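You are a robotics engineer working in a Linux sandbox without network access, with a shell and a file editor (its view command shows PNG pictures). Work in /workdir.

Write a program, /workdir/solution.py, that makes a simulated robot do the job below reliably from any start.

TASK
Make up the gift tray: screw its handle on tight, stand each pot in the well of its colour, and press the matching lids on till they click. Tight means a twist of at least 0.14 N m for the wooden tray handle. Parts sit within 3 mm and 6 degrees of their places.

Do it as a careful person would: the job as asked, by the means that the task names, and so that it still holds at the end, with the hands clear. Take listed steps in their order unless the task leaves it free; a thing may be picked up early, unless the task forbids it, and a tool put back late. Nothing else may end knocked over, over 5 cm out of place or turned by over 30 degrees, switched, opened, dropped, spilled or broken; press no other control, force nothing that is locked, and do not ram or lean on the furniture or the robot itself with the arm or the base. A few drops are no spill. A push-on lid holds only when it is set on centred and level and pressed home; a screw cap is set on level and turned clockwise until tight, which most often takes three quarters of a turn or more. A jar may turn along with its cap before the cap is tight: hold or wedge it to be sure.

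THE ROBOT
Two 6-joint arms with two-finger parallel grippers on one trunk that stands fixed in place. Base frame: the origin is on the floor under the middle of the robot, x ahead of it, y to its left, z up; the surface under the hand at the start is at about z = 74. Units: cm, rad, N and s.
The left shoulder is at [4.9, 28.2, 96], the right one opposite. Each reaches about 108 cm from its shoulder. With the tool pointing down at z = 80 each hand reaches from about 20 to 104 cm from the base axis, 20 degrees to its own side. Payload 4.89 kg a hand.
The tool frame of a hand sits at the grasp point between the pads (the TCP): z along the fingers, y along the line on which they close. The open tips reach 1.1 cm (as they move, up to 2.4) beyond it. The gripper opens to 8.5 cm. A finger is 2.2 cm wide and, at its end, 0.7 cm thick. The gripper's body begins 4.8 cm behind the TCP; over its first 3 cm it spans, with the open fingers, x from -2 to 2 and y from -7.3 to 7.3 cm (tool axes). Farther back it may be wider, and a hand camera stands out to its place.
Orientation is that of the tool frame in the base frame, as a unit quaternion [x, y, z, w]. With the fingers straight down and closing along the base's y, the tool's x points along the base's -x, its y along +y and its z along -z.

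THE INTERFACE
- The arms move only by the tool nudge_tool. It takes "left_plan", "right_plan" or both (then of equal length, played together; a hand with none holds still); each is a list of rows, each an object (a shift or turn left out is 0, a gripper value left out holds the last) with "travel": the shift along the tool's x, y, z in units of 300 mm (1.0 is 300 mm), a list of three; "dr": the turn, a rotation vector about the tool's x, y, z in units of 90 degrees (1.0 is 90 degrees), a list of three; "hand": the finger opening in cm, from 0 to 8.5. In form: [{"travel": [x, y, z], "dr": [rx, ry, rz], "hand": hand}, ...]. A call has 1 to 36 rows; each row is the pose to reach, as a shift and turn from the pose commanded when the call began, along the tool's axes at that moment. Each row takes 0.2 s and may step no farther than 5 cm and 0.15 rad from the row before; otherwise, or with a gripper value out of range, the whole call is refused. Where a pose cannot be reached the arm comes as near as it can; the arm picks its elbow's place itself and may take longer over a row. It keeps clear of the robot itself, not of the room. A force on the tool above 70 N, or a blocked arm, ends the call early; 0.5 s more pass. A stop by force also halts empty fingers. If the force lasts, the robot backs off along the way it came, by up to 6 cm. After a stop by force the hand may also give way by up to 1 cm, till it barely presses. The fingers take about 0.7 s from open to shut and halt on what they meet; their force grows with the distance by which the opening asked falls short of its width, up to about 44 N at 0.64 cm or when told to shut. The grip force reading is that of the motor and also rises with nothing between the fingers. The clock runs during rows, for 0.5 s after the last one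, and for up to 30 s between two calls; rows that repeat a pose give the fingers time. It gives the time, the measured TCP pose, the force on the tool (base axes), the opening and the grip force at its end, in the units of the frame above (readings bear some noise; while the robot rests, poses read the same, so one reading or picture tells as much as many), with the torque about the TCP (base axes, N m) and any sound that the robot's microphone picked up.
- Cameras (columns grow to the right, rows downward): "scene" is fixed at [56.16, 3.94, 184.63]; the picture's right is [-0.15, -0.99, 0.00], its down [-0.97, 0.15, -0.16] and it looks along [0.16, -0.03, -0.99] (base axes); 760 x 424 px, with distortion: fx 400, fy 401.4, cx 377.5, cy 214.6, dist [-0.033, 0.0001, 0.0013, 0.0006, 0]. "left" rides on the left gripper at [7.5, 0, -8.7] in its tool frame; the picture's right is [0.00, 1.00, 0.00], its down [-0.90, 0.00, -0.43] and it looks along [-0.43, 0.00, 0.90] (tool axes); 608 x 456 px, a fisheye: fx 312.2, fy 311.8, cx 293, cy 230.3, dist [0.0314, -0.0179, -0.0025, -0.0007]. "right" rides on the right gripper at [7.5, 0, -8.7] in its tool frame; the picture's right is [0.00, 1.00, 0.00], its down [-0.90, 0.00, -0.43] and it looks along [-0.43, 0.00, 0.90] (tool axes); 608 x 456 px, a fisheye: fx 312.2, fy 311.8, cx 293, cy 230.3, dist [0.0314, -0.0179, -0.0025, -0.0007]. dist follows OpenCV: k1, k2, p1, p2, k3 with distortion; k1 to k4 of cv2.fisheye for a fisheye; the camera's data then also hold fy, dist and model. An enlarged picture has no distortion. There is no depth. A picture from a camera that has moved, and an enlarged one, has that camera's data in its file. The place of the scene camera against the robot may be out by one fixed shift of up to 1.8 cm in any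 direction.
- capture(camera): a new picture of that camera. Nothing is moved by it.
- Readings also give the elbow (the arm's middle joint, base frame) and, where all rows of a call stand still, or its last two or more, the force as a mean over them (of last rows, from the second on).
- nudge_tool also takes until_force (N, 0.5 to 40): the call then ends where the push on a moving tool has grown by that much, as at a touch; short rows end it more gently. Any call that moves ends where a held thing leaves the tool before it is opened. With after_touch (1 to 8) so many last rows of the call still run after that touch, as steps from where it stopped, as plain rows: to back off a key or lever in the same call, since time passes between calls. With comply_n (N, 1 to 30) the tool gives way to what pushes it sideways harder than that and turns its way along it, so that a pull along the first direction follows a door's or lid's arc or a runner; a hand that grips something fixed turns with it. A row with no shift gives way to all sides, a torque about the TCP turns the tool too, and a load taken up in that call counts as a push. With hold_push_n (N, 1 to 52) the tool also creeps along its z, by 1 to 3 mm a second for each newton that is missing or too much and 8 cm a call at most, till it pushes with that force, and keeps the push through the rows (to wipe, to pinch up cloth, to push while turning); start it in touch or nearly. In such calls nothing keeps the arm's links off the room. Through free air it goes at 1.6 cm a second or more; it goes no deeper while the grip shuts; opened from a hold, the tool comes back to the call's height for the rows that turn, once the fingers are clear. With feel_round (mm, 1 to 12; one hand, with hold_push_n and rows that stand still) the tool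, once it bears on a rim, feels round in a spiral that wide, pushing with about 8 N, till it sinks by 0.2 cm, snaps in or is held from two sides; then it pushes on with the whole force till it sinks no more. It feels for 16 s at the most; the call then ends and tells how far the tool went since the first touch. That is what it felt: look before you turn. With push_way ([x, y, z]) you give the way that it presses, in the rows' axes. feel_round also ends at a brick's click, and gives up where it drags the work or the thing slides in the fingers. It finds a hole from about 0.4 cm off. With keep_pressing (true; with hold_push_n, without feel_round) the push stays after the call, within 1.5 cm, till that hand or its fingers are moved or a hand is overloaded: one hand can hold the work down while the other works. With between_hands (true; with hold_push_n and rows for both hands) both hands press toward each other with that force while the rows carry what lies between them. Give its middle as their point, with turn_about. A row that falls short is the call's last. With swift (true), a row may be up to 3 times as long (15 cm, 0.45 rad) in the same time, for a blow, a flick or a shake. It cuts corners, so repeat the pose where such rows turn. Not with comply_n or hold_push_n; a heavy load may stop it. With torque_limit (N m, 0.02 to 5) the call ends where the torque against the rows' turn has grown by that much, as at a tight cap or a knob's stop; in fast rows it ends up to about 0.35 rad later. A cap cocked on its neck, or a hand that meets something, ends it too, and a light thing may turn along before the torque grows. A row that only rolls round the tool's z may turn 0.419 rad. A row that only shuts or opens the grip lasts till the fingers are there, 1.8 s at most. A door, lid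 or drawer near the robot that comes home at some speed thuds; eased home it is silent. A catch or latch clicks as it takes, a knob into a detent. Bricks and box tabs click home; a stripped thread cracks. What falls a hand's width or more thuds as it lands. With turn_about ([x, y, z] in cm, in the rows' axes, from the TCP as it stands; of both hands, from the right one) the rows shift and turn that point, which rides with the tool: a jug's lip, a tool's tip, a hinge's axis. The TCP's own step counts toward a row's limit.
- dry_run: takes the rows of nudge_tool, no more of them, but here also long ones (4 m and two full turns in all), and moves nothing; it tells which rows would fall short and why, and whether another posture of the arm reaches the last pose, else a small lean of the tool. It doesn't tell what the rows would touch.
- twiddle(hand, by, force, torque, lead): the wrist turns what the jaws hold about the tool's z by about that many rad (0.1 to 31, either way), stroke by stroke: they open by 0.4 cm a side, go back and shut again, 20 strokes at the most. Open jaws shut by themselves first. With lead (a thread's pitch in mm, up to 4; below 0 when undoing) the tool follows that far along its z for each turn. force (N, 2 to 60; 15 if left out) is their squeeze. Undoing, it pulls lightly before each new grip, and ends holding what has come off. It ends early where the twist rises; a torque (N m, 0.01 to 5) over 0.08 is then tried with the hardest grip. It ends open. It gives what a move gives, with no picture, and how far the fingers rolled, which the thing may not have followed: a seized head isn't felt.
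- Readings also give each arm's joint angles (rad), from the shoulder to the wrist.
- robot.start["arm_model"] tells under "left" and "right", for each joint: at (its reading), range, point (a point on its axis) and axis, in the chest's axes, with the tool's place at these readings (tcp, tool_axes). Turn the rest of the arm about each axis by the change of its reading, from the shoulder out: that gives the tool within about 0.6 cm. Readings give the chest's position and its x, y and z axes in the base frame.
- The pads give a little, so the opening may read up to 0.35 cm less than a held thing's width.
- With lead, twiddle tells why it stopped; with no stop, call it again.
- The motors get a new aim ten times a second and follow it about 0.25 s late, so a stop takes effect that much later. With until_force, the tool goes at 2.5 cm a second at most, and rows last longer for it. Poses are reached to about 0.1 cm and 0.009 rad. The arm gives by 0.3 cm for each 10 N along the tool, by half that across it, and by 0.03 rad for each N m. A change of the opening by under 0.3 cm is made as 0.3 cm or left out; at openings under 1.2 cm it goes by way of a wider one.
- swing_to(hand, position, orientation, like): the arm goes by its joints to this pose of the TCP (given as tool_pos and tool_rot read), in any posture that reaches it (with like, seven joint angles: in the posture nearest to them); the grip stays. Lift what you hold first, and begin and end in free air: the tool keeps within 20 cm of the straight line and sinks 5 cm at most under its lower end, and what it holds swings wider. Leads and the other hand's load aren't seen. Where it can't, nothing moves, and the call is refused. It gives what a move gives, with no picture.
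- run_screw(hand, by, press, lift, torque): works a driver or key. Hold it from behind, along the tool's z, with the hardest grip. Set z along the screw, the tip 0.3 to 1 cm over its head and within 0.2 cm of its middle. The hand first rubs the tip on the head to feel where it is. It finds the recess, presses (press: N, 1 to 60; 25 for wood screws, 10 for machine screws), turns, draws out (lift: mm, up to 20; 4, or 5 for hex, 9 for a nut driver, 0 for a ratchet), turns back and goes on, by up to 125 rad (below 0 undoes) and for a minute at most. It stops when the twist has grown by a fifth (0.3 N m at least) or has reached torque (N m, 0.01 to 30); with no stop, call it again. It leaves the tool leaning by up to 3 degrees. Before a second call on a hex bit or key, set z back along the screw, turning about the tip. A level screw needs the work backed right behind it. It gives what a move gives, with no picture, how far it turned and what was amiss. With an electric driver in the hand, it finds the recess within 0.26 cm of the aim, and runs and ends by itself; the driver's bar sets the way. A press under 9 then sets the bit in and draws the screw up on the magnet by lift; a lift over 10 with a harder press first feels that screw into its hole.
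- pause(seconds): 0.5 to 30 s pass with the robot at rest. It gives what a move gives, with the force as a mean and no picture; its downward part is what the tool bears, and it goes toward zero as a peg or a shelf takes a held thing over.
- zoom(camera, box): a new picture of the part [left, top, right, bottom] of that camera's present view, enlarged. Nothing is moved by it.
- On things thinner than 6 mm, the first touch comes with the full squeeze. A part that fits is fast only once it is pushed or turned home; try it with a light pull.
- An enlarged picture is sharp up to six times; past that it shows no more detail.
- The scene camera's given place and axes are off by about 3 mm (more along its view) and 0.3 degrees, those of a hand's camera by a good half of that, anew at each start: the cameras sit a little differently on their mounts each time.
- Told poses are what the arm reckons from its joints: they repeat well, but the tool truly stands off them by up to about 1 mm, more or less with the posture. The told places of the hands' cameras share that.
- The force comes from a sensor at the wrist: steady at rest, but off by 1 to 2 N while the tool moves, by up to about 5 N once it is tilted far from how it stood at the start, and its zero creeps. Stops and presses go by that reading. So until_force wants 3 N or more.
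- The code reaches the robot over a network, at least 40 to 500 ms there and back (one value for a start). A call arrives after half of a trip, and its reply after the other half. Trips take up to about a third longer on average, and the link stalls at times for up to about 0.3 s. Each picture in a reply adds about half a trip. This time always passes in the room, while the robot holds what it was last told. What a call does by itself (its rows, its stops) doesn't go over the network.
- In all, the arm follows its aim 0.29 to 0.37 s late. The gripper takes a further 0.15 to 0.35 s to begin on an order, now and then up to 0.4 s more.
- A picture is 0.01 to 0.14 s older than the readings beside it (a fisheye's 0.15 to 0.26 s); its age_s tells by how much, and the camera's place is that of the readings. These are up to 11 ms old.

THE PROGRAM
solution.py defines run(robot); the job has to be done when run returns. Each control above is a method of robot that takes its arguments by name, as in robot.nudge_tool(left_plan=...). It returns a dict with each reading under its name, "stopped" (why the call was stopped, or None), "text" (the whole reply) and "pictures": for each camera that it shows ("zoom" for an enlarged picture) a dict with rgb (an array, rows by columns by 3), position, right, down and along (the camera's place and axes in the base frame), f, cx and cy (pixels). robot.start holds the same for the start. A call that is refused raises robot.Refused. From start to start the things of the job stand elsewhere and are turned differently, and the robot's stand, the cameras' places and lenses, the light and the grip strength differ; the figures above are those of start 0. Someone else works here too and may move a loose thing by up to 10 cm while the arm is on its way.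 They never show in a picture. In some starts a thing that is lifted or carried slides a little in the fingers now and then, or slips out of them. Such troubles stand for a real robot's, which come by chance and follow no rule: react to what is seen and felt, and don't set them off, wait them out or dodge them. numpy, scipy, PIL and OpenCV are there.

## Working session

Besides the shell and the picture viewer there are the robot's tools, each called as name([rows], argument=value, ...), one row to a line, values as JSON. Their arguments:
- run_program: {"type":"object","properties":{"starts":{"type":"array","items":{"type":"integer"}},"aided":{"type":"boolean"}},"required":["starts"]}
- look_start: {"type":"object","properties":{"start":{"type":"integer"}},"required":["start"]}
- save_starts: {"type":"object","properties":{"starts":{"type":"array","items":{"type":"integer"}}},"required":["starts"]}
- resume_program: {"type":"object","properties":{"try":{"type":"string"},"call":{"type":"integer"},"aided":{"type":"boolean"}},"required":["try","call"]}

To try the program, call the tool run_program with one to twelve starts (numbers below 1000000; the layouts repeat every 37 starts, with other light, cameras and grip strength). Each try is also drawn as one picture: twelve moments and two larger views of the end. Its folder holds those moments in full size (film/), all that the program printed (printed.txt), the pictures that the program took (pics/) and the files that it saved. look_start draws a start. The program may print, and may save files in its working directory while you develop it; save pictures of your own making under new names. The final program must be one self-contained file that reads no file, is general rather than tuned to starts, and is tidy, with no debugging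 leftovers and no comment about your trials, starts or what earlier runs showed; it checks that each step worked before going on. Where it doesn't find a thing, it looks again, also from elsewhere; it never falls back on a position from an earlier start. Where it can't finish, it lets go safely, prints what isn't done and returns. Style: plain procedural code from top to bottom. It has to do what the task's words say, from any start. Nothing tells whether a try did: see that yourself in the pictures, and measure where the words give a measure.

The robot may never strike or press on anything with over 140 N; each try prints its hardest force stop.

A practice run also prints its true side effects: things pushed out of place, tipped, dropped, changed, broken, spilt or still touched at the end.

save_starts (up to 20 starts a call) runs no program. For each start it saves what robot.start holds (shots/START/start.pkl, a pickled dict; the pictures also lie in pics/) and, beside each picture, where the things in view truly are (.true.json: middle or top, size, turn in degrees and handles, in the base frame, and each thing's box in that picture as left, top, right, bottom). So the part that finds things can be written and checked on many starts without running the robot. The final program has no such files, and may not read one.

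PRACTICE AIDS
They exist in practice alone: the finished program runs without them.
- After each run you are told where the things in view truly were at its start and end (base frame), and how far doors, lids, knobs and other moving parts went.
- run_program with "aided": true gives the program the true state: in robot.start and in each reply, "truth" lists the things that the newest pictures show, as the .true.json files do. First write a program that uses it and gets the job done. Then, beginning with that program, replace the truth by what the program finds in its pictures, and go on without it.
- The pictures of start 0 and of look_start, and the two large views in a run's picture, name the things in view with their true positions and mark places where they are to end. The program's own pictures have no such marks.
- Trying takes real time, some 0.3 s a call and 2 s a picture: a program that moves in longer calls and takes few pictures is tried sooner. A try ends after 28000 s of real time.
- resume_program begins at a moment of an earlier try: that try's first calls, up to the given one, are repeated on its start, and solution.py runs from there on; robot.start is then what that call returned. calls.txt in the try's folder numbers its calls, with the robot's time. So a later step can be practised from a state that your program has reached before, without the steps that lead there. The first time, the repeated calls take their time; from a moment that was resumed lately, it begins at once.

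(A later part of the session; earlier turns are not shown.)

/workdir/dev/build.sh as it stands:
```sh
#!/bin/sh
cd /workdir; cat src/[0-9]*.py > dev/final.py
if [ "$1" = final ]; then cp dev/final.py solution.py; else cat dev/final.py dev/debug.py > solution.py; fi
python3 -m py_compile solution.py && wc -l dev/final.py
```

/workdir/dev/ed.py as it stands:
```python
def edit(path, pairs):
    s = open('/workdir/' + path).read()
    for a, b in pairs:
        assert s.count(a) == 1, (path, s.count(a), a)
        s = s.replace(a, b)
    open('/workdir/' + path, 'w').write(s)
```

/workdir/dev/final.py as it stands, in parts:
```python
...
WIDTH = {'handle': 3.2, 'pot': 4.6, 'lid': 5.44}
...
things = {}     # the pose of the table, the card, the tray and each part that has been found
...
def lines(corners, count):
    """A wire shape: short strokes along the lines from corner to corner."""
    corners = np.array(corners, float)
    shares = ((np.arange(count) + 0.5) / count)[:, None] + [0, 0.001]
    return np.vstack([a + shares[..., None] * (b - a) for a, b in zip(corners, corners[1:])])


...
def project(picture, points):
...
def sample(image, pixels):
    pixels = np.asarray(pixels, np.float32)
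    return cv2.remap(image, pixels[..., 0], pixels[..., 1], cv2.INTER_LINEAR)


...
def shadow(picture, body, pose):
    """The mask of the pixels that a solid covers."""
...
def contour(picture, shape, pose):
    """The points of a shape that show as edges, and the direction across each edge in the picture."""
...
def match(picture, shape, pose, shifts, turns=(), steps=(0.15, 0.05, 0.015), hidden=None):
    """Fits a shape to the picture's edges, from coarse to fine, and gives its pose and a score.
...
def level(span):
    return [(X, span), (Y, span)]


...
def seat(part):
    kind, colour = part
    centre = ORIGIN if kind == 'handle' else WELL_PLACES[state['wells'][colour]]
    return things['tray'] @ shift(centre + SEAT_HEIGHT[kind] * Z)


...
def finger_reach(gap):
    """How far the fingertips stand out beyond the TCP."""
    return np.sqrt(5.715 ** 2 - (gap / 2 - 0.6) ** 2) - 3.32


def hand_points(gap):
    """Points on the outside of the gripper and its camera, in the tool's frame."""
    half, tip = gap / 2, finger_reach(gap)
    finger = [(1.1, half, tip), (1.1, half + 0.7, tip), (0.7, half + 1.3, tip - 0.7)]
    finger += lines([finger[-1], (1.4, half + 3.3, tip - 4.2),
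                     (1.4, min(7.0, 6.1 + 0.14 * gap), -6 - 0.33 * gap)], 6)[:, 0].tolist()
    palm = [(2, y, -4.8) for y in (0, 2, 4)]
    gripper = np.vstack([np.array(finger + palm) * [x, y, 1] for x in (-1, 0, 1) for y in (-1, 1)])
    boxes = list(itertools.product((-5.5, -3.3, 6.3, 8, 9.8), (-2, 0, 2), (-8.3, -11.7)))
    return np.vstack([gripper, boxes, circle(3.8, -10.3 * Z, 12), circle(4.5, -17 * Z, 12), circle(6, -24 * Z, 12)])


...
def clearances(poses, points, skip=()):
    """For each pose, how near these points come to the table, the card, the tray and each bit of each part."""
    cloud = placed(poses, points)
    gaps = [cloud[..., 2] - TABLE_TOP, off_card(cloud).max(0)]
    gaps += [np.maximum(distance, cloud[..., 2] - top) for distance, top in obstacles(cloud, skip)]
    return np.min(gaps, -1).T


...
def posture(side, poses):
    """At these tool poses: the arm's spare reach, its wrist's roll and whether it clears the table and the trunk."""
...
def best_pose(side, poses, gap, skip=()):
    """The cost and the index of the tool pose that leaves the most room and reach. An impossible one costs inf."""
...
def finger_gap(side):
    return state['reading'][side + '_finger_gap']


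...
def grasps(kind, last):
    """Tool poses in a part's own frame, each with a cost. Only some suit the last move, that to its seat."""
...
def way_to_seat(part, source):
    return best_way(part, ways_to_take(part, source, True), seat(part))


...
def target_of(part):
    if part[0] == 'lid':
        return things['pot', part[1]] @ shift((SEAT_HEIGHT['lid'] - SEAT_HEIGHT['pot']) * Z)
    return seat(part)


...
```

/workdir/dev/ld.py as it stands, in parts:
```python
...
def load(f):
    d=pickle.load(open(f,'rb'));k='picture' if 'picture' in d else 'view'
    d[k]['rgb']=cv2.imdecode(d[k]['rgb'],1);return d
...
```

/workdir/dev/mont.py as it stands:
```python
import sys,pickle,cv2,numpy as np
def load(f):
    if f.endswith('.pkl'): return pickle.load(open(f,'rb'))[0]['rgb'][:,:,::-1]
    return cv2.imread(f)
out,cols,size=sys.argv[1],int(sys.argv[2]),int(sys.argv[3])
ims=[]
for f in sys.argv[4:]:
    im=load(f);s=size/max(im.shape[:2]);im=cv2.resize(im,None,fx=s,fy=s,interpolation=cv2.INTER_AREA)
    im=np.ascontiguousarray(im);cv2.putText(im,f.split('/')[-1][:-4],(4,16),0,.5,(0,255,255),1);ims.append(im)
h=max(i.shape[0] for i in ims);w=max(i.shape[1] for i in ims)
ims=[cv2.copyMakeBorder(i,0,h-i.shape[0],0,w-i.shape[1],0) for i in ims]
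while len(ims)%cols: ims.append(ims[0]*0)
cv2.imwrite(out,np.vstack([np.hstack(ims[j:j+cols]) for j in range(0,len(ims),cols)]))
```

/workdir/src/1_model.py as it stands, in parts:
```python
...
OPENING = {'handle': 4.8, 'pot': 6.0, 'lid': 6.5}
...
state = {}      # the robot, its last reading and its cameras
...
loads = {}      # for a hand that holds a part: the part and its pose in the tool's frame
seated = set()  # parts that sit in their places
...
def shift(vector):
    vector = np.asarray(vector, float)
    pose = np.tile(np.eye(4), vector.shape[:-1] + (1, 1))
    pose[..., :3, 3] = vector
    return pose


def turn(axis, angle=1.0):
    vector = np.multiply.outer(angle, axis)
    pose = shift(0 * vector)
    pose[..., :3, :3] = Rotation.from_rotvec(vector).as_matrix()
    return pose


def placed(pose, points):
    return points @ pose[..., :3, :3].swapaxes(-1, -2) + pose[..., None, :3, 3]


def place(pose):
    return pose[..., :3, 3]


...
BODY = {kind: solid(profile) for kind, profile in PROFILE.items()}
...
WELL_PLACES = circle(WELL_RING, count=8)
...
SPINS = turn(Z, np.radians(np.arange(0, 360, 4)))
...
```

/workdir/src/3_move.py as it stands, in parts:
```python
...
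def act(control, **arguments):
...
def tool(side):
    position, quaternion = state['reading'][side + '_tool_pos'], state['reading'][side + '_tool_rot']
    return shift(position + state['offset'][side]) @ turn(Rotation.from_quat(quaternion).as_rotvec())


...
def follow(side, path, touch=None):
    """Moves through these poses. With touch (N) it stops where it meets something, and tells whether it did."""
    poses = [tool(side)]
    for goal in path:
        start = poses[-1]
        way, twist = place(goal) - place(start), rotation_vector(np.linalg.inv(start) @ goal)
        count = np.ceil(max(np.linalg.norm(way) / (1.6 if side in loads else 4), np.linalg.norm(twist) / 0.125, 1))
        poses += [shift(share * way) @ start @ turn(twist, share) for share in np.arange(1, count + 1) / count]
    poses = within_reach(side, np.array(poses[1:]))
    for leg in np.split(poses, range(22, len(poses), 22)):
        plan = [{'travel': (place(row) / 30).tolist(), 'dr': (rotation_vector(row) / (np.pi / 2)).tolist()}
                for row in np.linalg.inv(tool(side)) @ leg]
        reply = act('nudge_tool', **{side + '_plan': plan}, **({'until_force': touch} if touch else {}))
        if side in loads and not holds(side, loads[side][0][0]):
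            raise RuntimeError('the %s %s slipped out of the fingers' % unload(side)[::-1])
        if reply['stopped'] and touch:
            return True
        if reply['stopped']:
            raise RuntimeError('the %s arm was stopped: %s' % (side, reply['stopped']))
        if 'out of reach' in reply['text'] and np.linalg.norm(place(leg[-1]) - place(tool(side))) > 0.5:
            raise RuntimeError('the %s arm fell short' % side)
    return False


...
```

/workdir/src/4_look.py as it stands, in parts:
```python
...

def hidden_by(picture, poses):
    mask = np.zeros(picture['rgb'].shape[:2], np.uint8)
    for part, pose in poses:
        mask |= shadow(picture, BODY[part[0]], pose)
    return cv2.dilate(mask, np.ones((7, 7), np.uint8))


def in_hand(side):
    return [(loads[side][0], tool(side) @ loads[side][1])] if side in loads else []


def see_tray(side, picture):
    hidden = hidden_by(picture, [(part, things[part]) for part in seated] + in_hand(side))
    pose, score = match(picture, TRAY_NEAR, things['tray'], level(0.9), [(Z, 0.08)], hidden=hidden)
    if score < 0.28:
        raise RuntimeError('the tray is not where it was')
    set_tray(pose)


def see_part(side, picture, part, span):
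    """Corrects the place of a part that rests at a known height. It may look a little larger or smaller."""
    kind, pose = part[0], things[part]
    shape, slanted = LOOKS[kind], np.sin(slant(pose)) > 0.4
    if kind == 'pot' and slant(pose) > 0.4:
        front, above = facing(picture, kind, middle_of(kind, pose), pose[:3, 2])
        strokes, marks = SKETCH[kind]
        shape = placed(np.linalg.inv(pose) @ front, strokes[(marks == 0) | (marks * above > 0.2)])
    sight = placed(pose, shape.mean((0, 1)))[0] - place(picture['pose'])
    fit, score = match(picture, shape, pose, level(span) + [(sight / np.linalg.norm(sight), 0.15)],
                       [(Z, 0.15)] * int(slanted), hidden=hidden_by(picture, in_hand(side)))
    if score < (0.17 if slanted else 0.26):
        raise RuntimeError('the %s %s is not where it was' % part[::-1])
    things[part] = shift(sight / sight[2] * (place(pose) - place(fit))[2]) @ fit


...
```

View /tmp/hand.png

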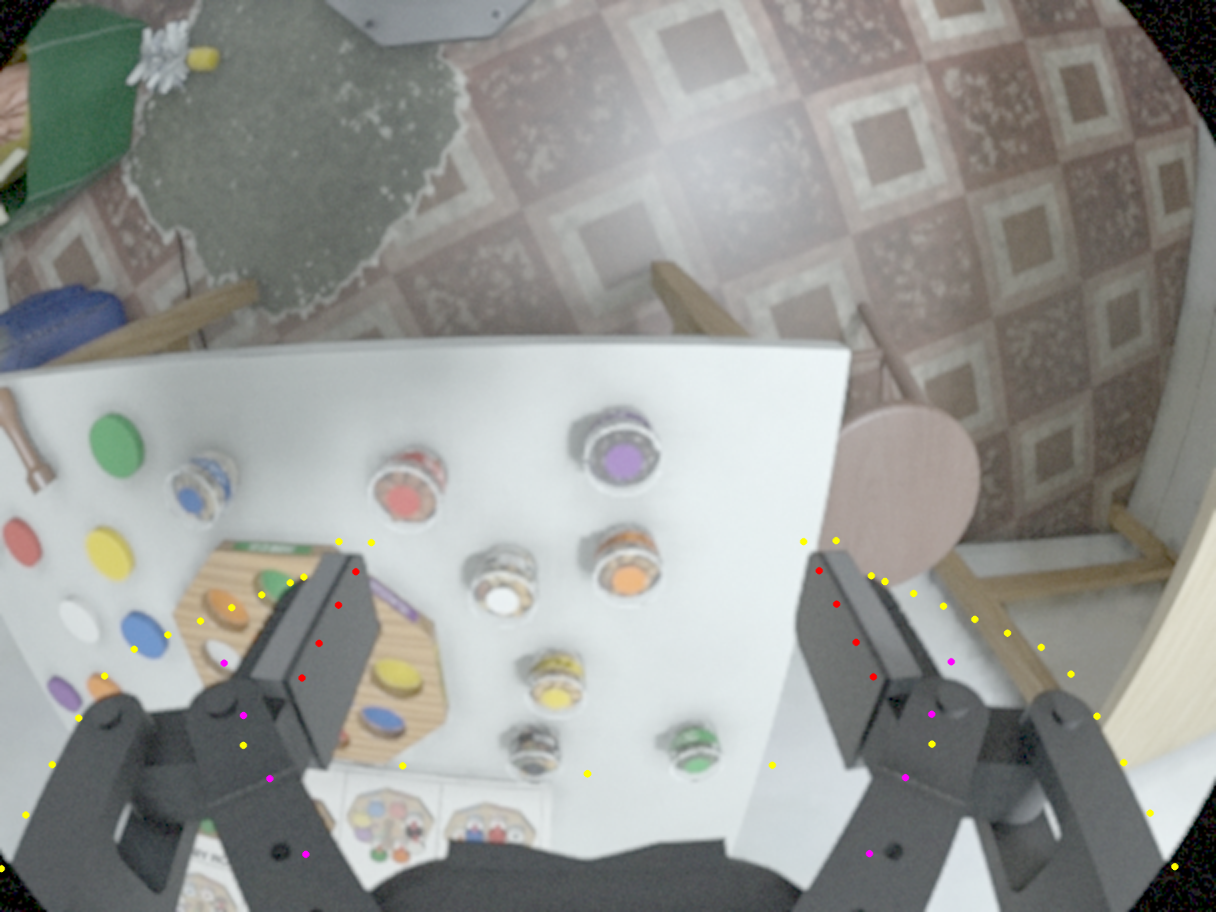

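View /workdir/runs/028_start47/m0395_147_see_part.jpg

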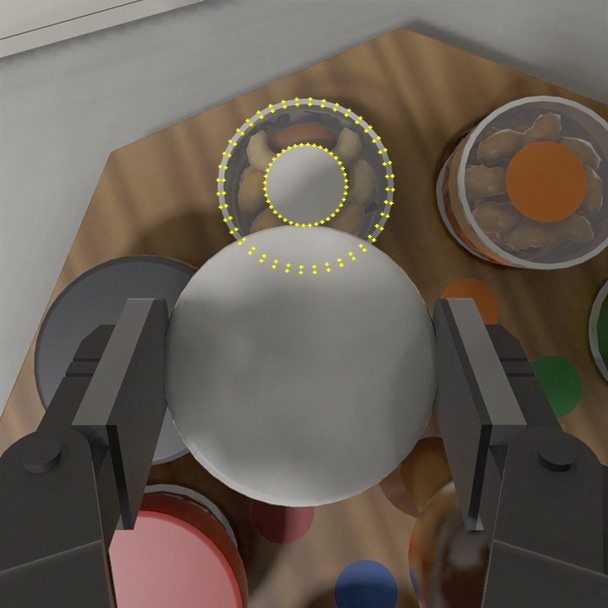

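```bash
cd /workdir && cat > dev/forces.py <<'E'
import re,glob,sys,numpy as np
vals=[]
for f in sorted(glob.glob('runs/%s*/log.txt'%(sys.argv[1] if len(sys.argv)>1 else ''))):
    for l in open(f):
        m=re.match(r'\s+(#\d+) \S+ (\S+) (\w+) (\[.*?\]) F (\[.*?\])',l)
        if m and 'follow' in m[2] and 'lower' not in m[2]:
            F=np.array(eval(m[5])); vals.append((np.linalg.norm(F),f.split('/')[1],m[1],m[2],m[4],m[5]))
v=np.array([x[0] for x in vals]); print(len(v),np.percentile(v,[50,90,99,99.9]))
for x in sorted(vals,reverse=True)[:int(sys.argv[2]) if len(sys.argv)>2 else 30]: print('%.1f'%x[0],*x[1:])
E
python3 dev/forces.py
```

```text
11234 [0.91104336 1.82756669 3.4190642  5.37082643]
36.7 028_start47 #399 lay_down/travel/follow [74.03, -14.3, 78.26] [9.6, 0.6, 35.4]
35.3 028_start47 #400 lay_down/travel/follow [73.99, -14.3, 78.26] [14.4, 5.9, 31.7]
33.8 028_start47 #398 lay_down/travel/follow [84.0, -13.68, 78.26] [7.0, 0.0, 33.1]
28.0 028_start47 #397 lay_down/travel/follow [88.05, 8.05, 84.58] [8.5, -0.1, 26.7]
18.4 028_start47 #394 set_down/travel/follow [88.07, 8.05, 84.6] [8.9, 0.0, 16.1]
12.6 017_start7 #83 set_down/travel/follow [71.4, -8.98, 87.27] [-1.5, 0.0, 12.5]
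6.0 025_start17 #102 set_down/travel/follow [82.97, 3.43, 89.38] [4.2, -0.6, -4.3]
6.0 025_start17 #105 set_down/travel/follow [82.95, 3.62, 89.3] [4.5, -1.0, -3.9]
6.0 025_start17 #104 set_down/travel/follow [83.12, 3.58, 89.4] [4.3, -1.1, -4.0]
5.9 025_start17 #109 set_down/let_go/follow [82.16, 6.74, 88.15] [4.7, -0.8, -3.4]
5.4 025_start15 #54 set_down/travel/follow [79.68, -0.67, 89.24] [2.3, 0.3, 4.9]
5.4 016_start5 #50 set_down/let_go/follow [75.46, 0.42, 87.01] [-3.7, -1.0, -3.8]
5.3 016_start5 #47 set_down/travel/follow [78.91, -0.9, 88.68] [-3.4, -0.6, -4.0]
5.3 025_start15 #60 set_down/let_go/follow [77.02, 1.39, 87.94] [2.7, 0.2, 4.5]
5.1 025_start15 #56 set_down/travel/follow [79.52, -0.71, 89.24] [2.0, 0.6, 4.7]
5.1 016_start5 #51 check_seat/travel/follow [75.46, 0.4, 87.14] [-3.4, -0.6, -3.8]
5.0 017_start7 #46 set_down/travel/follow [72.22, -9.31, 87.34] [2.2, 1.1, 4.4]
5.0 017_start6 #76 set_down/travel/follow [82.5, -6.61, 89.05] [-2.1, 4.0, -2.2]
5.0 025_start17 #101 set_down/travel/follow [82.2, 3.77, 89.42] [3.3, -0.6, -3.7]
4.8 017_start6 #47 set_down/travel/follow [82.15, -6.33, 88.91] [-1.5, 4.2, -1.8]
4.8 019_start10 #44 set_down/travel/follow [83.2, 4.85, 88.82] [-2.8, 3.7, 1.2]
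4.7 024_start12 #460 lay_down/travel/follow [69.63, 20.92, 79.15] [4.5, 0.3, 1.3]
4.6 019_start10 #46 set_down/travel/follow [83.18, 4.85, 88.95] [-2.8, 3.5, 1.1]
4.6 017_start6 #46 set_down/travel/follow [82.23, -6.4, 88.84] [-2.3, 3.4, -2.1]
4.6 024_start12 #384 lay_down/travel/follow [69.95, 20.76, 79.65] [4.1, 0.3, 2.0]
4.6 017_start6 #43 set_down/travel/follow [80.99, -7.17, 86.66] [-3.5, 2.8, -0.8]
4.5 017_start6 #79 set_down/let_go/follow [80.07, -4.33, 87.98] [-1.4, 3.7, -2.1]
4.4 019_start10 #49 set_down/let_go/follow [80.61, 2.68, 87.96] [-2.2, 3.7, 1.1]
4.4 017_start6 #59 set_down/travel/follow [82.2, -6.46, 89.01] [-1.0, 3.8, -2.0]
4.4 024_start12 #464 look_at/travel/follow [69.63, 20.86, 82.75] [3.8, 0.3, 2.2]
```

```bash
cd /workdir && cp -r src old/src_v5pre && cat > /tmp/e.py <<'E'
import sys; sys.path.insert(0,'dev')
from ed import edit
edit('src/3_move.py', [
('''    """Points on the outside of the gripper and its camera, in the tool's frame."""
    half, tip = gap / 2, finger_reach(gap)
    finger = [(1.1, half, tip), (1.1, half + 0.7, tip), (0.7, half + 1.3, tip - 0.7)]
    finger += lines([finger[-1], (1.4, half + 3.3, tip - 4.2),
                     (1.4, min(7.0, 6.1 + 0.14 * gap), -6 - 0.33 * gap)], 6)[:, 0].tolist()
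    palm = [(2, y, -4.8) for y in (0, 2, 4)]
    gripper = np.vstack([np.array(finger + palm) * [x, y, 1] for x in (-1, 0, 1) for y in (-1, 1)])
''','''    """Points all over the gripper and its camera, in the tool's frame."""
    half, tip = gap / 2, finger_reach(gap)
    ends = [(1.1, half, tip), (1.1, half + 0.7, tip), (0.7, half + 1.3, tip - 0.7)]
    backs = lines([ends[-1], (1.4, half + 3.3, tip - 4.2), (1.4, min(7.0, 6.1 + 0.14 * gap), -6 - 0.33 * gap)], 6)[:, 0]
    pads = [(1.1, half + y, tip - z) for y in (0, 1.2) for z in (1.4, 2.8)]
    joints = [(2, half + y, tip - z) for y in (0.4, 1.9) for z in (4.1, 5.6)]
    palm = [(2, y, z) for y in (0, 2, 4) for z in (-4.8, -6.6)]
    quarter = np.vstack([ends, backs, pads, joints, palm])
    gripper = np.vstack([quarter * [x, y, 1] for x in (-1, 0, 1) for y in (-1, 1)])
'''),
])
E
python3 /tmp/e.py && cp dev/final.py /tmp/oldS.py && dev/build.sh && cat > /tmp/c.py <<'E'
import sys,pickle,glob; sys.path.insert(0,'dev'); sys.path.insert(0,'/tmp')
import numpy as np, final as S, oldS as O
res=[]
seen=set()
for f in sorted(glob.glob('runs/02[58]*/m*_see_*.pk')+glob.glob('runs/02[58]*/m*_check*.pk')):
    key=f.rsplit('/',1)[0],f.rsplit('/',1)[1][:5]
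    if key in seen: continue
    seen.add(key)
    d=pickle.load(open(f,'rb')); side=d['picture']['side']; T=d['tools'][side]
    if S.HANDLE not in d['seated'] or 'card' not in d['things']: continue
    out=[]
    for M in (O,S):
        M.things.clear(); M.things.update({k:v for k,v in d['things'].items() if k in ('tray','table','card',S.HANDLE)})
        gap=S.WIDTH[d['loads'][side][0][0]] if side in d['loads'] else 6.2
        out.append(M.clearances(T[None],M.hand_points(gap),[])[0][4:].min(initial=9))
    res.append((out[1],out[0],f))
print(len(res))
for r in sorted(res)[:25]: print('%.2f %.2f'%r[:2],r[2])
E
python3 /tmp/c.py
```

```text
1337 dev/final.pyTraceback (most recent call last):
  File "/tmp/c.py", line 9, in <module>
    d=pickle.load(open(f,'rb')); side=d['picture']['side']; T=d['tools'][side]
                                      ~~~~~~~~~~~~^^^^^^^^
KeyError: 'side'
```

```bash
cd /workdir && sed -i "s/side=d\['picture'\]\['side'\]/side=min(d['tools'],key=lambda s:np.linalg.norm(d['tools'][s][:3,3]-d['picture']['pose'][:3,3]))/; s/'card' not in d\['things'\]/'card' not in d['things']/" /tmp/c.py && python3 /tmp/c.py
```

```text
924
-0.35 0.86 runs/028_start47/m0395_144_see_load.pk
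0.42 0.42 runs/028_start48/m0304_139_check_seat.pk
0.53 0.53 runs/028_start44/m0312_126_see_load.pk
0.56 0.56 runs/028_start46/m0337_130_see_load.pk
0.59 0.59 runs/025_start13/m0291_094_see_load.pk
0.60 0.60 runs/028_start44/m0290_119_see_load.pk
0.60 0.60 runs/025_start13/m0318_101_see_load.pk
0.60 0.60 runs/025_start18/m0268_095_see_load.pk
0.61 0.61 runs/028_start47/m0279_116_see_load.pk
0.61 0.61 runs/025_start16/m0237_084_see_load.pk
0.62 0.62 runs/028_start51/m0365_137_see_load.pk
0.62 0.62 runs/028_start52/m0310_123_see_load.pk
0.64 0.64 runs/028_start51/m0282_116_see_load.pk
0.64 0.64 runs/028_start50/m0398_162_see_load.pk
0.64 0.64 runs/025_start16/m0263_091_see_load.pk
0.64 0.64 runs/025_start17/m0333_097_see_load.pk
0.64 0.64 runs/028_start52/m0337_130_see_load.pk
0.64 0.64 runs/025_start18/m0242_088_see_load.pk
0.64 0.64 runs/028_start48/m0368_156_see_load.pk
0.65 0.65 runs/028_start48/m0345_149_see_load.pk
0.65 0.65 runs/028_start48/m0319_142_see_load.pk
0.65 0.65 runs/025_start18/m0348_116_see_load.pk
0.66 0.66 runs/028_start46/m0313_123_see_load.pk
0.66 0.66 runs/025_start15/m0297_089_see_load.pk
0.66 0.66 runs/025_start14/m0281_098_see_load.pk
```

```bash
cd /workdir && cat > /tmp/e.py <<'E'
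import sys; sys.path.insert(0,'dev')
from ed import edit
edit('src/3_move.py', [
('''        if reply['stopped']:
            raise RuntimeError('the %s arm was stopped: %s' % (side, reply['stopped']))
''','''        if reply['stopped'] or np.linalg.norm(reply[side + '_contact_force']) > 9:
            act('nudge_tool', **{side + '_plan': [{'travel': (tool(side)[2, :3] * up / 30).tolist()} for up in (1, 2, 3)]})
            raise RuntimeError('the %s arm met something' % side)
'''),
])
E
python3 /tmp/e.py; grep -n -B14 -A3 "TROUBLE" runs/028_start48/log.txt | cut -c1-190; grep -h "see_tray" runs/02[58]*/log.txt | awk '{print $5}' | sort -n | head -20 | tr '\n' ' '; ls runs/028_start48/m0214*
```

```text
286-  #205 538.8 pick_up/travel/follow left [100.76, 25.74, 83.16] F [-0.7, -1.4, 0.6] gap 5.99 0.0   
287-  #206 540.1 g/pick_up/set_fingers left [100.76, 25.74, 83.17] F [-0.7, -1.4, 0.4] gap 5.99 0.0   
288-  match #207 see_part score 0.68 [100.98, 26.19, 74.03] z[0.0, 0.0, 1.0] moved [-0.14, 0.37, 0.03] 0.1s
289-  #208 541.2 g/pick_up/follow left [100.65, 26.06, 83.16] F [-0.3, -1.4, 0.8] gap 5.99 0.2   
290-  #209 544.4 pick_up/lower/follow left [100.69, 26.04, 78.14] F [-0.4, -1.0, 1.3] gap 5.99 0.1   
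291-  match #210 see_part score 0.73 [100.98, 26.17, 74.1] z[0.0, 0.0, 1.0] moved [0.01, -0.02, 0.1] 0.0s
292-  #211 546.9 g/pick_up/set_fingers left [100.68, 26.03, 78.17] F [-0.2, -0.8, 1.1] gap 4.43 16.2   
293-SET_DOWN left real 537
294-  #212 548.2 set_down/travel/follow left [100.7, 26.0, 80.12] F [-0.6, -1.0, 0.1] gap 4.43 16.1   
295-  #213 553.3 set_down/travel/follow left [85.61, 8.33, 81.41] F [-0.1, -0.5, 0.0] gap 4.43 16.3   
296-  match #214 see_load score 0.57 [85.77, 8.62, 77.25] z[0.004, -0.0, 1.0] moved [-0.03, 0.07, 0.01] 0.0s
297-  match #214 see_load score 0.62 [85.79, 8.65, 77.38] z[0.004, -0.0, 1.0] moved [-0.0, 0.1, 0.14] 0.0s
298-  match #214 see_load score 0.62 [85.8, 8.66, 77.38] z[0.002, -0.002, 1.0] moved [0.0, 0.11, 0.14] 0.3s
299-  match #214 see_tray score 0.27 [84.71, 0.06, 76.0] z[0.0, 0.0, 1.0] moved [-0.02, -0.04, 0.0] 0.1s
300:TROUBLE #214 in set_down RuntimeError('the tray is not where it was')
301-CLEAR_HANDS real 544
302-LAY_DOWN left real 544
303-  #215 559.2 lay_down/travel/follow left [68.0, 12.87, 80.11] F [0.0, -1.3, 0.1] gap 4.43 15.9   
0.27 0.34 0.36 0.36 0.37 0.38 0.39 0.40 0.40 0.40 0.40 0.40 0.41 0.41 0.41 0.41 0.41 0.41 0.41 0.42 runs/028_start48/m0214_096_see_load.jpg
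runs/028_start48/m0214_096_see_load.pk
runs/028_start48/m0214_097_see_load.jpg
runs/028_start48/m0214_097_see_load.pk
runs/028_start48/m0214_098_see_load.jpg
runs/028_start48/m0214_098_see_load.pk
runs/028_start48/m0214_099_see_tray.jpg
runs/028_start48/m0214_099_see_tray.pk
```

View /workdir/runs/028_start48/m0214_099_see_tray.jpg

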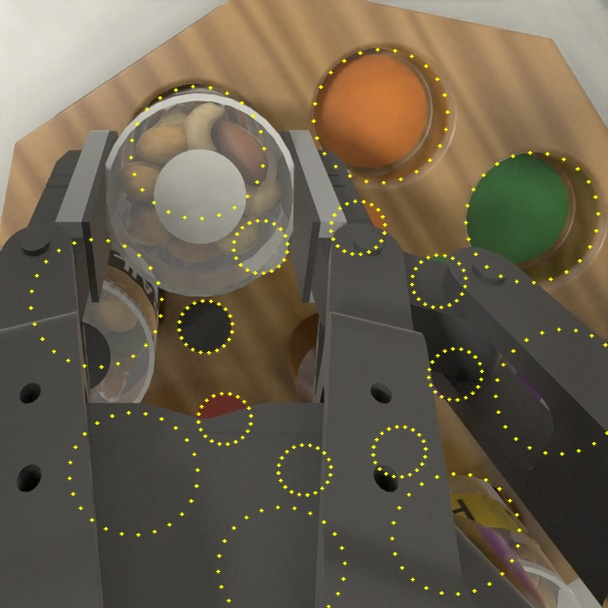

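```bash
cd /workdir && cat > /tmp/e.py <<'E'
import sys; sys.path.insert(0,'dev')
from ed import edit
edit('src/4_look.py', [
('''def hidden_by(picture, poses):
    mask = np.zeros(picture['rgb'].shape[:2], np.uint8)
    for part, pose in poses:
        mask |= shadow(picture, BODY[part[0]], pose)
    return cv2.dilate(mask, np.ones((7, 7), np.uint8))


def in_hand(side):
    return [(loads[side][0], tool(side) @ loads[side][1])] if side in loads else []
''','''def in_hand(side):
    return [(loads[side][0], tool(side) @ loads[side][1])] if side in loads else []


def hidden_by(side, picture, parts=()):
    """The mask of the pixels that the gripper, its load and these parts cover."""
    half, tip = finger_gap(side) / 2, finger_reach(finger_gap(side))
    cuts = [(1.1, half, half + 0.6, tip), (1.1, half, half + 1.6, tip - 3.7), (2, half, half + 3.2, tip - 4.5),
            (2, 1.3, 7, -7), (2, 0, 7, -7.1), (3, 0, 7, -8.2)]
    finger = np.array([[(x, y, z) for x in (-width, width) for y in (inner, outer)] for width, inner, outer, z in cuts])
    bodies = [(finger, tool(side)), (finger * [1, -1, 1], tool(side))]
    bodies += [(BODY[part[0]], pose) for part, pose in in_hand(side) + [(part, things[part]) for part in parts]]
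    return cv2.dilate(np.max([shadow(picture, *body) for body in bodies], 0), np.ones((7, 7), np.uint8))
'''),
('''    hidden = hidden_by(picture, [(part, things[part]) for part in seated] + in_hand(side))
''','''    hidden = hidden_by(side, picture, seated)
'''),
("hidden=hidden_by(picture, in_hand(side)))","hidden=hidden_by(side, picture))"),
])
E
python3 /tmp/e.py; dev/build.sh; cat > dev/st.py <<'E'
import sys,pickle,glob; sys.path.insert(0,'dev')
import numpy as np, final as S, cv2
from multiprocessing import Pool
def setup(f):
    d=pickle.load(open(f,'rb')); p=dict(d['picture'],rgb=cv2.imdecode(d['picture']['rgb'],1))
    side=min(d['tools'],key=lambda s:np.linalg.norm(d['tools'][s][:3,3]-p['pose'][:3,3]))
    S.things.clear(); S.things.update(d['things']); S.loads.clear(); S.loads.update(d['loads']); S.seated.clear(); S.seated.update(d['seated'])
    S.tool=lambda s:d['tools'][s]
    gap={'pot':4.43,'lid':5.36,'handle':3.1}[d['loads'][side][0][0]] if side in d['loads'] else 5.4
    S.finger_gap=lambda s:gap
    return d,p,side
def one(f):
    d,p,side=setup(f)
    h=S.hidden_by(side,p,S.seated)
    pose,score=S.match(p,S.TRAY_NEAR,d['pose'],S.level(.9),[(S.Z,.08)],hidden=h)
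    rng=np.random.default_rng(hash(f)%1000); a=rng.uniform(0,6.3); r=rng.uniform(1.8,9)
    wrong=S.match(p,S.TRAY_NEAR,S.shift([r*np.cos(a),r*np.sin(a),0])@d['pose']@S.turn(S.Z,rng.uniform(-.3,.3)),S.level(.9),[(S.Z,.08)],hidden=h)[1]
    pts=S.contour(p,S.TRAY_NEAR,pose)[0]; n=(S.sample(1-h,S.project(p,S.placed(pose,pts))[None])[0]>0).sum()
    tgt=S.WELL_PLACES[np.argmin(np.linalg.norm(S.placed(pose,S.WELL_PLACES)-d['tools'][side][:3,3],axis=1))]
    if '48/m0214' in f:
        im=p['rgb'][:,:,::-1].copy(); im[h>0,2]=160; cv2.imwrite('/tmp/mask.png',im)
    return score,d['score'],np.linalg.norm(S.placed(pose,tgt)-S.placed(d['out'],tgt)),wrong,n,f
if __name__=='__main__':
    r=Pool(4).map(one,sorted(glob.glob('runs/02[58]*/m*see_tray.pk')))
    a=np.array([x[:5] for x in r]); print(len(a)); print(np.round(np.percentile(a,[0,5,50,95,100],0),3))
    for x in sorted(r)[:5]: print(np.round(x[:5],2),x[5])
E
python3 dev/st.py
```

```text
1342 dev/final.py
149
[[4.420e-01 2.690e-01 0.000e+00 3.200e-02 6.200e+01]
 [5.200e-01 4.000e-01 0.000e+00 5.200e-02 8.320e+01]
 [5.860e-01 5.330e-01 0.000e+00 1.100e-01 1.530e+02]
 [6.340e-01 6.280e-01 5.000e-02 1.860e-01 3.016e+02]
 [6.530e-01 6.530e-01 1.430e-01 3.430e-01 3.050e+02]]
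[4.4e-01 2.7e-01 5.0e-02 1.0e-01 8.6e+01] runs/028_start48/m0214_099_see_tray.pk
[4.60e-01 4.00e-01 4.00e-02 1.00e-01 1.09e+02] runs/028_start50/m0274_123_see_tray.pk
[5.00e-01 4.30e-01 2.00e-02 1.10e-01 1.19e+02] runs/028_start51/m0200_091_see_tray.pk
[5.00e-01 4.60e-01 1.00e-02 7.00e-02 1.15e+02] runs/025_start16/m0184_066_see_tray.pk
[5.10e-01 4.60e-01 2.00e-02 3.40e-01 1.23e+02] runs/028_start52/m0209_091_see_tray.pk
```

View /tmp/mask.png

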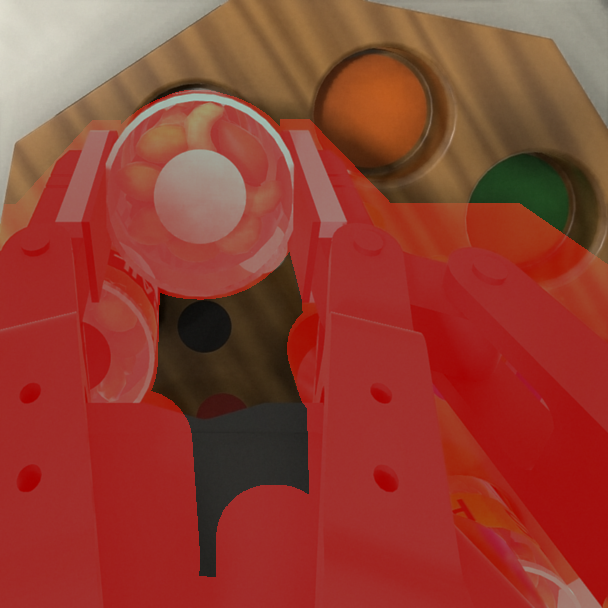

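```bash
cd /workdir && cat > /tmp/e.py <<'E'
import sys; sys.path.insert(0,'dev')
from ed import edit
edit('src/4_look.py', [
('''    cuts = [(1.1, half, half + 0.6, tip), (1.1, half, half + 1.6, tip - 3.7), (2, half, half + 3.2, tip - 4.5),
            (2, 1.3, 7, -7), (2, 0, 7, -7.1), (3, 0, 7, -8.2)]
''','''    cuts = [(1.1, half, half + 0.6, tip - 0.1), (1.1, half, half + 1.6, tip - 3.7), (1.8, half, half + 3.2, tip - 4.9),
            (2, 1.8, 6.5, -5.6), (2, 0, 6.5, -5.7), (4, 0, 7, -8)]
'''),
])
E
python3 /tmp/e.py; dev/build.sh; python3 dev/st.py; cat dev/sp.py
```

```text
1342 dev/final.py
149
[[4.61e-01 2.69e-01 0.00e+00 3.00e-02 6.60e+01]
 [5.24e-01 4.00e-01 0.00e+00 5.40e-02 8.44e+01]
 [5.89e-01 5.33e-01 0.00e+00 1.16e-01 1.60e+02]
 [6.34e-01 6.28e-01 4.30e-02 2.12e-01 3.02e+02]
 [6.53e-01 6.53e-01 1.43e-01 4.09e-01 3.05e+02]]
[4.60e-01 4.00e-01 4.00e-02 2.70e-01 1.12e+02] runs/028_start50/m0274_123_see_tray.pk
[5.00e-01 4.30e-01 2.00e-02 8.00e-02 1.19e+02] runs/028_start51/m0200_091_see_tray.pk
[5.00e-01 4.60e-01 1.00e-02 7.00e-02 1.15e+02] runs/025_start16/m0184_066_see_tray.pk
[5.10e-01 4.60e-01 1.00e-02 6.00e-02 1.29e+02] runs/028_start52/m0209_091_see_tray.pk
[  0.52   0.47   0.     0.15 121.  ] runs/025_start15/m0213_064_see_tray.pk
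import sys,pickle,glob,re,numpy as np,cv2,time
sys.path.insert(0,'/workdir/dev'); import final as F
from final import *
from multiprocessing import Pool
_m=F.match; last=[0]
def m(*a,**k):
    r=_m(*a,**k); last[0]=r[1]; return r
F.match=m
def one(f):
    d=pickle.load(open(f,'rb')); p=dict(d['picture'],rgb=cv2.imdecode(d['picture']['rgb'],1))
    things.clear(); things.update(d['things']); loads.clear(); loads.update(d['loads'])
    side=min(SIDES,key=lambda s:np.linalg.norm(place(d['tools'][s])-place(p['pose']))); F.tool=lambda s:d['tools'][s]
    part=[k for k in PARTS if k in things and np.allclose(things[k],d['pose'])][0]
    near=np.linalg.norm(place(d['tools'][side])-middle_of(part[0],d['pose']))
    t=time.time()
    try: see_part(side,p,part,0.9 if loads else 1.8 if near>4.5 else .6)
    except RuntimeError: pass
    true=[x['centre'] for x in p.get('truth',[]) if x['name'].startswith(part[1]) and x['name'].endswith(part[0])]
    return dict(f=f,part=part,mode='target' if loads else 'hover' if near>4.5 else 'close',sl=slant(d['pose']),old=d['score'],new=last[0],d=(place(things[part])-place(d['out']))[:2]@d['tools'][side][:2,:2],t=time.time()-t)
out=Pool(2).map(one,sorted(sum([glob.glob('/workdir/runs/'+a+'*/m*see_part.pk') for a in sys.argv[1:]],[])))
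for kind in PROFILE:
  for mode in ('hover','close','target'):
    r=[x for x in out if x['part'][0]==kind and x['mode']==mode and x['old']>.24]
    if r: D=np.array([x['d'] for x in r]); print(kind,mode,len(r),'old',np.percentile([x['old'] for x in r],[0,5,50]).round(2),'new',np.percentile([x['new'] for x in r],[0,5,50]).round(2),'d',D.mean(0).round(3),D.std(0).round(3),abs(D).max(0).round(2),'t %.1f'%max(x['t'] for x in r))
for x in out:
    if x['old']<=.24 or x['new']<.36: print(x['f'][14:],x['part'],x['mode'],'sl %.1f %.2f>%.2f'%(x['sl'],x['old'],x['new']))
```

View /tmp/mask.png

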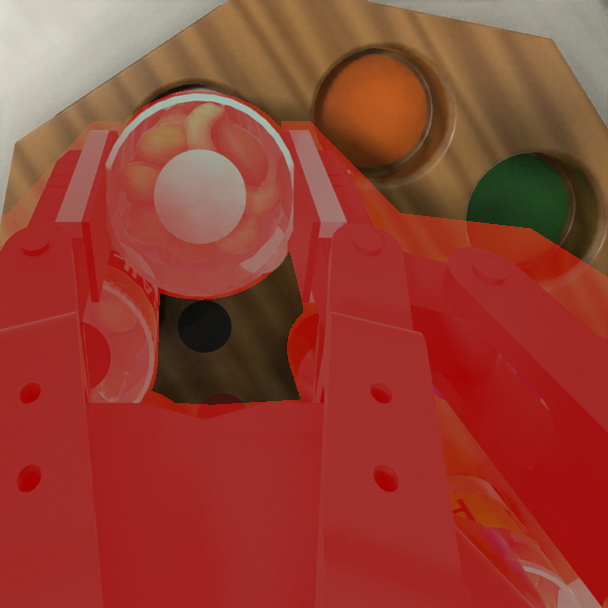

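```bash
cd /workdir && cat > /tmp/e.py <<'E'
import sys; sys.path.insert(0,'dev')
from ed import edit
edit('src/4_look.py', [('''    if score < 0.28:
        raise RuntimeError('the tray is not where it was')''','''    if score < 0.35:
        raise RuntimeError('the tray is not where it was')''')])
edit('dev/sp.py', [("    near=np.linalg","    F.finger_gap=lambda s:5.36 if loads else OPENING[part[0]]\n    near=np.linalg")])
E
python3 /tmp/e.py; dev/build.sh; python3 dev/sp.py 028; nproc
cat > dev/pl.py <<'E'
import sys,pickle,glob,gzip,time; sys.path.insert(0,'dev'); sys.path.insert(0,'/tmp')
import numpy as np, final as S, oldS as O
from multiprocessing import Pool
def one(f):
    st,th,se,do=pickle.load(gzip.open(f)); part=tuple(f[:-3].split('/')[-1].split('_')[1:]); out=[]
    for M in (O,S):
        M.state.clear(); M.state.update(st); M.things.clear(); M.things.update(th); M.seated.clear(); M.seated.update(se)
        t=time.time(); c,side,g=M.way_to_seat(part,M.things[part]); out.append((round(c,1),side,round(time.time()-t,1)))
    return f[5:],out
r=Pool(2).map(one,sorted(glob.glob('runs/%s*/snap*.gz'%sys.argv[1])))
print(np.percentile([[o[0][0],o[1][0],o[0][2],o[1][2]] for f,o in r],[50,90,100],0))
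for f,o in r:
    if abs(o[0][0]-o[1][0])>.3 or o[1][0]>6.5: print(f,o)
E
python3 dev/pl.py 028
```

```text
1342 dev/final.py
handle hover 18 old [0.54 0.55 0.63] new [0.54 0.55 0.63] d [-0.022 -0.001] [0.018 0.003] [0.05 0.01] t 0.7
handle close 2 old [0.52 0.52 0.53] new [0.52 0.52 0.53] d [-0.036 -0.   ] [0.02  0.001] [0.06 0.  ] t 0.3
pot hover 65 old [0.44 0.46 0.56] new [0.44 0.46 0.56] d [-0.039  0.   ] [0.019 0.001] [0.08 0.  ] t 0.1
pot close 65 old [0.42 0.44 0.54] new [0.42 0.44 0.54] d [-0.077  0.001] [0.037 0.001] [0.19 0.  ] t 0.1
pot target 62 old [0.5  0.57 0.71] new [0.5  0.57 0.71] d [-0.005  0.   ] [0.014 0.   ] [0.06 0.  ] t 0.1
lid hover 63 old [0.53 0.56 0.64] new [0.53 0.56 0.64] d [-0.004  0.   ] [0.019 0.001] [0.07 0.  ] t 0.1
lid close 63 old [0.44 0.5  0.63] new [0.44 0.5  0.63] d [-0.068  0.001] [0.041 0.001] [0.18 0.01] t 0.1
028_start49/m0210_093_see_part.pk ('pot', 'orange') hover sl 0.0 0.04>0.04
028_start50/m0073_040_see_part.pk ('handle', 'wooden') hover sl 1.6 0.07>0.05
2
[[1.7  1.7  0.1  0.1 ]
 [3.3  3.44 0.1  0.2 ]
 [ nan  nan 0.2  0.3 ]]
028_start44/snap0064_handle_wooden.gz [(inf, None, 0.0), (inf, None, 0.0)]
028_start47/snap0352_lid_black.gz [(np.float64(4.4), 'right', 0.0), (np.float64(4.9), 'right', 0.0)]
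028_start47/snap0380_lid_white.gz [(np.float64(6.7), 'right', 0.0), (np.float64(6.9), 'right', 0.0)]
028_start49/snap0460_lid_green.gz [(inf, None, 0.0), (inf, None, 0.0)]
028_start50/snap0111_handle_wooden.gz [(inf, None, 0.0), (inf, None, 0.0)]
numpy/lib/_function_base_impl.py:4671: RuntimeWarning: invalid value encountered in subtract
  diff_b_a = subtract(b, a)
```

```bash
cd /workdir && cat > /tmp/d.py <<'E'
import sys,pickle,glob,gzip,time; sys.path.insert(0,'dev')
import numpy as np, final as S
np.set_printoptions(precision=2,suppress=True,linewidth=160)
st,th,se,do=pickle.load(gzip.open('runs/028_start47/snap0380_lid_white.gz'))
S.state.update(st); S.things.update(th); S.seated.update(se); part=('lid','white')
def table(target):
  for side in S.SIDES:
    for g,c in S.grasps('lid',True):
        poses=target@S.SPINS@g
        cost,k=S.best_pose(side,poses,6.5,[part])
        spare,roll,clear=S.posture(side,poses); sp=np.minimum(spare,S.posture(side,S.shift(3*S.Z)@poses)[0])
        ok=(sp>.5)&(abs(roll)<2.75)&clear
        room=S.clearances(poses,S.hand_points(6.5),[part]).min(1)
        print(side,'tilt %3.0f'%(np.degrees(np.arccos(-g[2,2]))*np.sign(g[2,0])),'cost %.1f'%cost,'reachable',ok.sum(),'best room %.2f'%room[ok].max(initial=-9),'max spare %.1f'%sp.max(), 'spare at roomy %.1f'%sp[(room>.1)&(abs(roll)<2.75)].max(initial=-9))
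print(S.place(S.seat(part)),S.place(S.target_of(part)))
table(S.seat(part))
d=pickle.load(open('runs/028_start47/m0395_147_see_part.pk','rb'))
S.things.update(d['things']); S.things['pot','white']=d['out']; print(S.place(d['out']))
table(S.target_of(part))
E
python3 /tmp/d.py
```

```text
[92.48  6.48 78.12] [92.39  6.57 78.12]
left tilt  -0 cost inf reachable 0 best room -9.00 max spare -1.6 spare at roomy -1.6
left tilt   8 cost 2.8 reachable 16 best room 0.48 max spare 2.0 spare at roomy 1.7
left tilt  -8 cost 2.3 reachable 27 best room 0.48 max spare 2.0 spare at roomy 2.0
left tilt  15 cost 2.4 reachable 24 best room 0.30 max spare 5.0 spare at roomy 4.8
left tilt -15 cost 1.8 reachable 35 best room 0.30 max spare 5.0 spare at roomy 5.0
left tilt  22 cost 2.7 reachable 27 best room 0.77 max spare 7.8 spare at roomy 7.4
left tilt -22 cost 2.0 reachable 38 best room 0.77 max spare 7.8 spare at roomy 7.8
left tilt  30 cost 2.5 reachable 28 best room 0.82 max spare 10.5 spare at roomy 5.1
right tilt  -0 cost inf reachable 0 best room -9.00 max spare -7.3 spare at roomy -7.3
right tilt   8 cost inf reachable 0 best room -9.00 max spare -3.7 spare at roomy -4.5
right tilt  -8 cost inf reachable 0 best room -9.00 max spare -3.7 spare at roomy -4.5
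right tilt  15 cost inf reachable 0 best room -9.00 max spare -0.7 spare at roomy -2.6
right tilt -15 cost inf reachable 0 best room -9.00 max spare -0.7 spare at roomy -2.6
right tilt  22 cost 7.2 reachable 6 best room 0.10 max spare 2.1 spare at roomy 0.6
right tilt -22 cost 7.0 reachable 17 best room 0.10 max spare 2.1 spare at roomy 0.6
right tilt  30 cost 5.4 reachable 14 best room 0.16 max spare 4.8 spare at roomy 0.6
[92.43  6.4  74.73]
left tilt  -0 cost inf reachable 0 best room -9.00 max spare -1.6 spare at roomy -1.6
left tilt   8 cost 2.9 reachable 16 best room 0.50 max spare 2.0 spare at roomy 1.7
left tilt  -8 cost 2.4 reachable 27 best room 0.50 max spare 2.0 spare at roomy 1.7
left tilt  15 cost 2.4 reachable 24 best room 0.23 max spare 5.0 spare at roomy 4.8
left tilt -15 cost 1.8 reachable 35 best room 0.23 max spare 5.0 spare at roomy 5.0
left tilt  22 cost 2.7 reachable 27 best room 0.68 max spare 7.8 spare at roomy 7.4
left tilt -22 cost 2.1 reachable 38 best room 0.68 max spare 7.8 spare at roomy 7.7
left tilt  30 cost 2.5 reachable 28 best room 0.90 max spare 10.5 spare at roomy 4.4
right tilt  -0 cost inf reachable 0 best room -9.00 max spare -7.2 spare at roomy -7.2
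right tilt   8 cost inf reachable 0 best room -9.00 max spare -3.6 spare at roomy -4.3
right tilt  -8 cost inf reachable 0 best room -9.00 max spare -3.6 spare at roomy -4.3
right tilt  15 cost inf reachable 0 best room -9.00 max spare -0.6 spare at roomy -3.6
right tilt -15 cost inf reachable 0 best room -9.00 max spare -0.6 spare at roomy -3.6
right tilt  22 cost inf reachable 6 best room 0.00 max spare 2.1 spare at roomy -2.0
right tilt -22 cost inf reachable 17 best room 0.00 max spare 2.1 spare at roomy -2.0
right tilt  30 cost inf reachable 14 best room 0.07 max spare 4.9 spare at roomy -1.1
```

```bash
cd /workdir && cat > /tmp/f.py <<'E'
import re,glob,collections
c=collections.defaultdict(list)
for f in glob.glob('runs/02[5-9]*/log.txt')+glob.glob('runs/019*/log.txt'):
    for m in re.finditer(r"(plan|relay) \('(\w+)', '(\w+)'\) cost (\S+)",open(f).read()): c[m[1],m[2]].append(float(m[4]))
for k,v in c.items(): print(k,len(v),sorted(v)[len(v)//2],sorted(v)[-16:])
E
python3 /tmp/f.py; grep -A22 "FIT_PART ('lid', 'green')" runs/028_start49/log.txt | grep -v "#" | cut -c1-200; grep -c SHORT runs/028*/log.txt; python3 dev/mont.py /tmp/v.jpg 2 800 runs/028_start4[4689]/view0002.jpg runs/028_start5[01]/view0002.jpg
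```

```text
('plan', 'handle') 33 1.0 [1.0, 1.1, 1.1, 1.1, 1.1, 1.1, 1.1, 1.1, 1.2, 1.2, 1.3, 1.3, inf, inf, inf, inf]
('plan', 'pot') 204 0.9 [2.8, 2.8, 2.8, 2.8, 2.9, 3.5, 3.6, 3.6, 3.7, 3.8, 3.9, 4.1, 4.3, 4.4, 4.7, 6.0]
('plan', 'lid') 191 1.9 [3.7, 3.7, 3.7, 3.8, 3.8, 4.1, 4.3, 4.4, 4.5, 4.5, 5.0, 5.3, 5.3, 5.9, 6.7, inf]
('relay', 'handle') 4 2.8 [2.2, 2.5, 2.8, 3.8]
('relay', 'lid') 1 6.9 [6.9]
FIT_PART ('lid', 'green') real 1027
  plan ('lid', 'green') cost inf None None
  relay ('lid', 'green') cost 6.9 right tilt -8 [70.01, -14.62, 74.0] z[0.0, 0.0, 1.0]
PICK_UP right ('lid', 'green') real 1029
LAY_DOWN right real 1048
FIND_CLOSELY ('lid', 'green') real 1061
runs/028_start44/log.txt:0
runs/028_start46/log.txt:0
runs/028_start47/log.txt:0
runs/028_start48/log.txt:0
runs/028_start49/log.txt:0
runs/028_start50/log.txt:0
runs/028_start51/log.txt:0
runs/028_start52/log.txt:0
```

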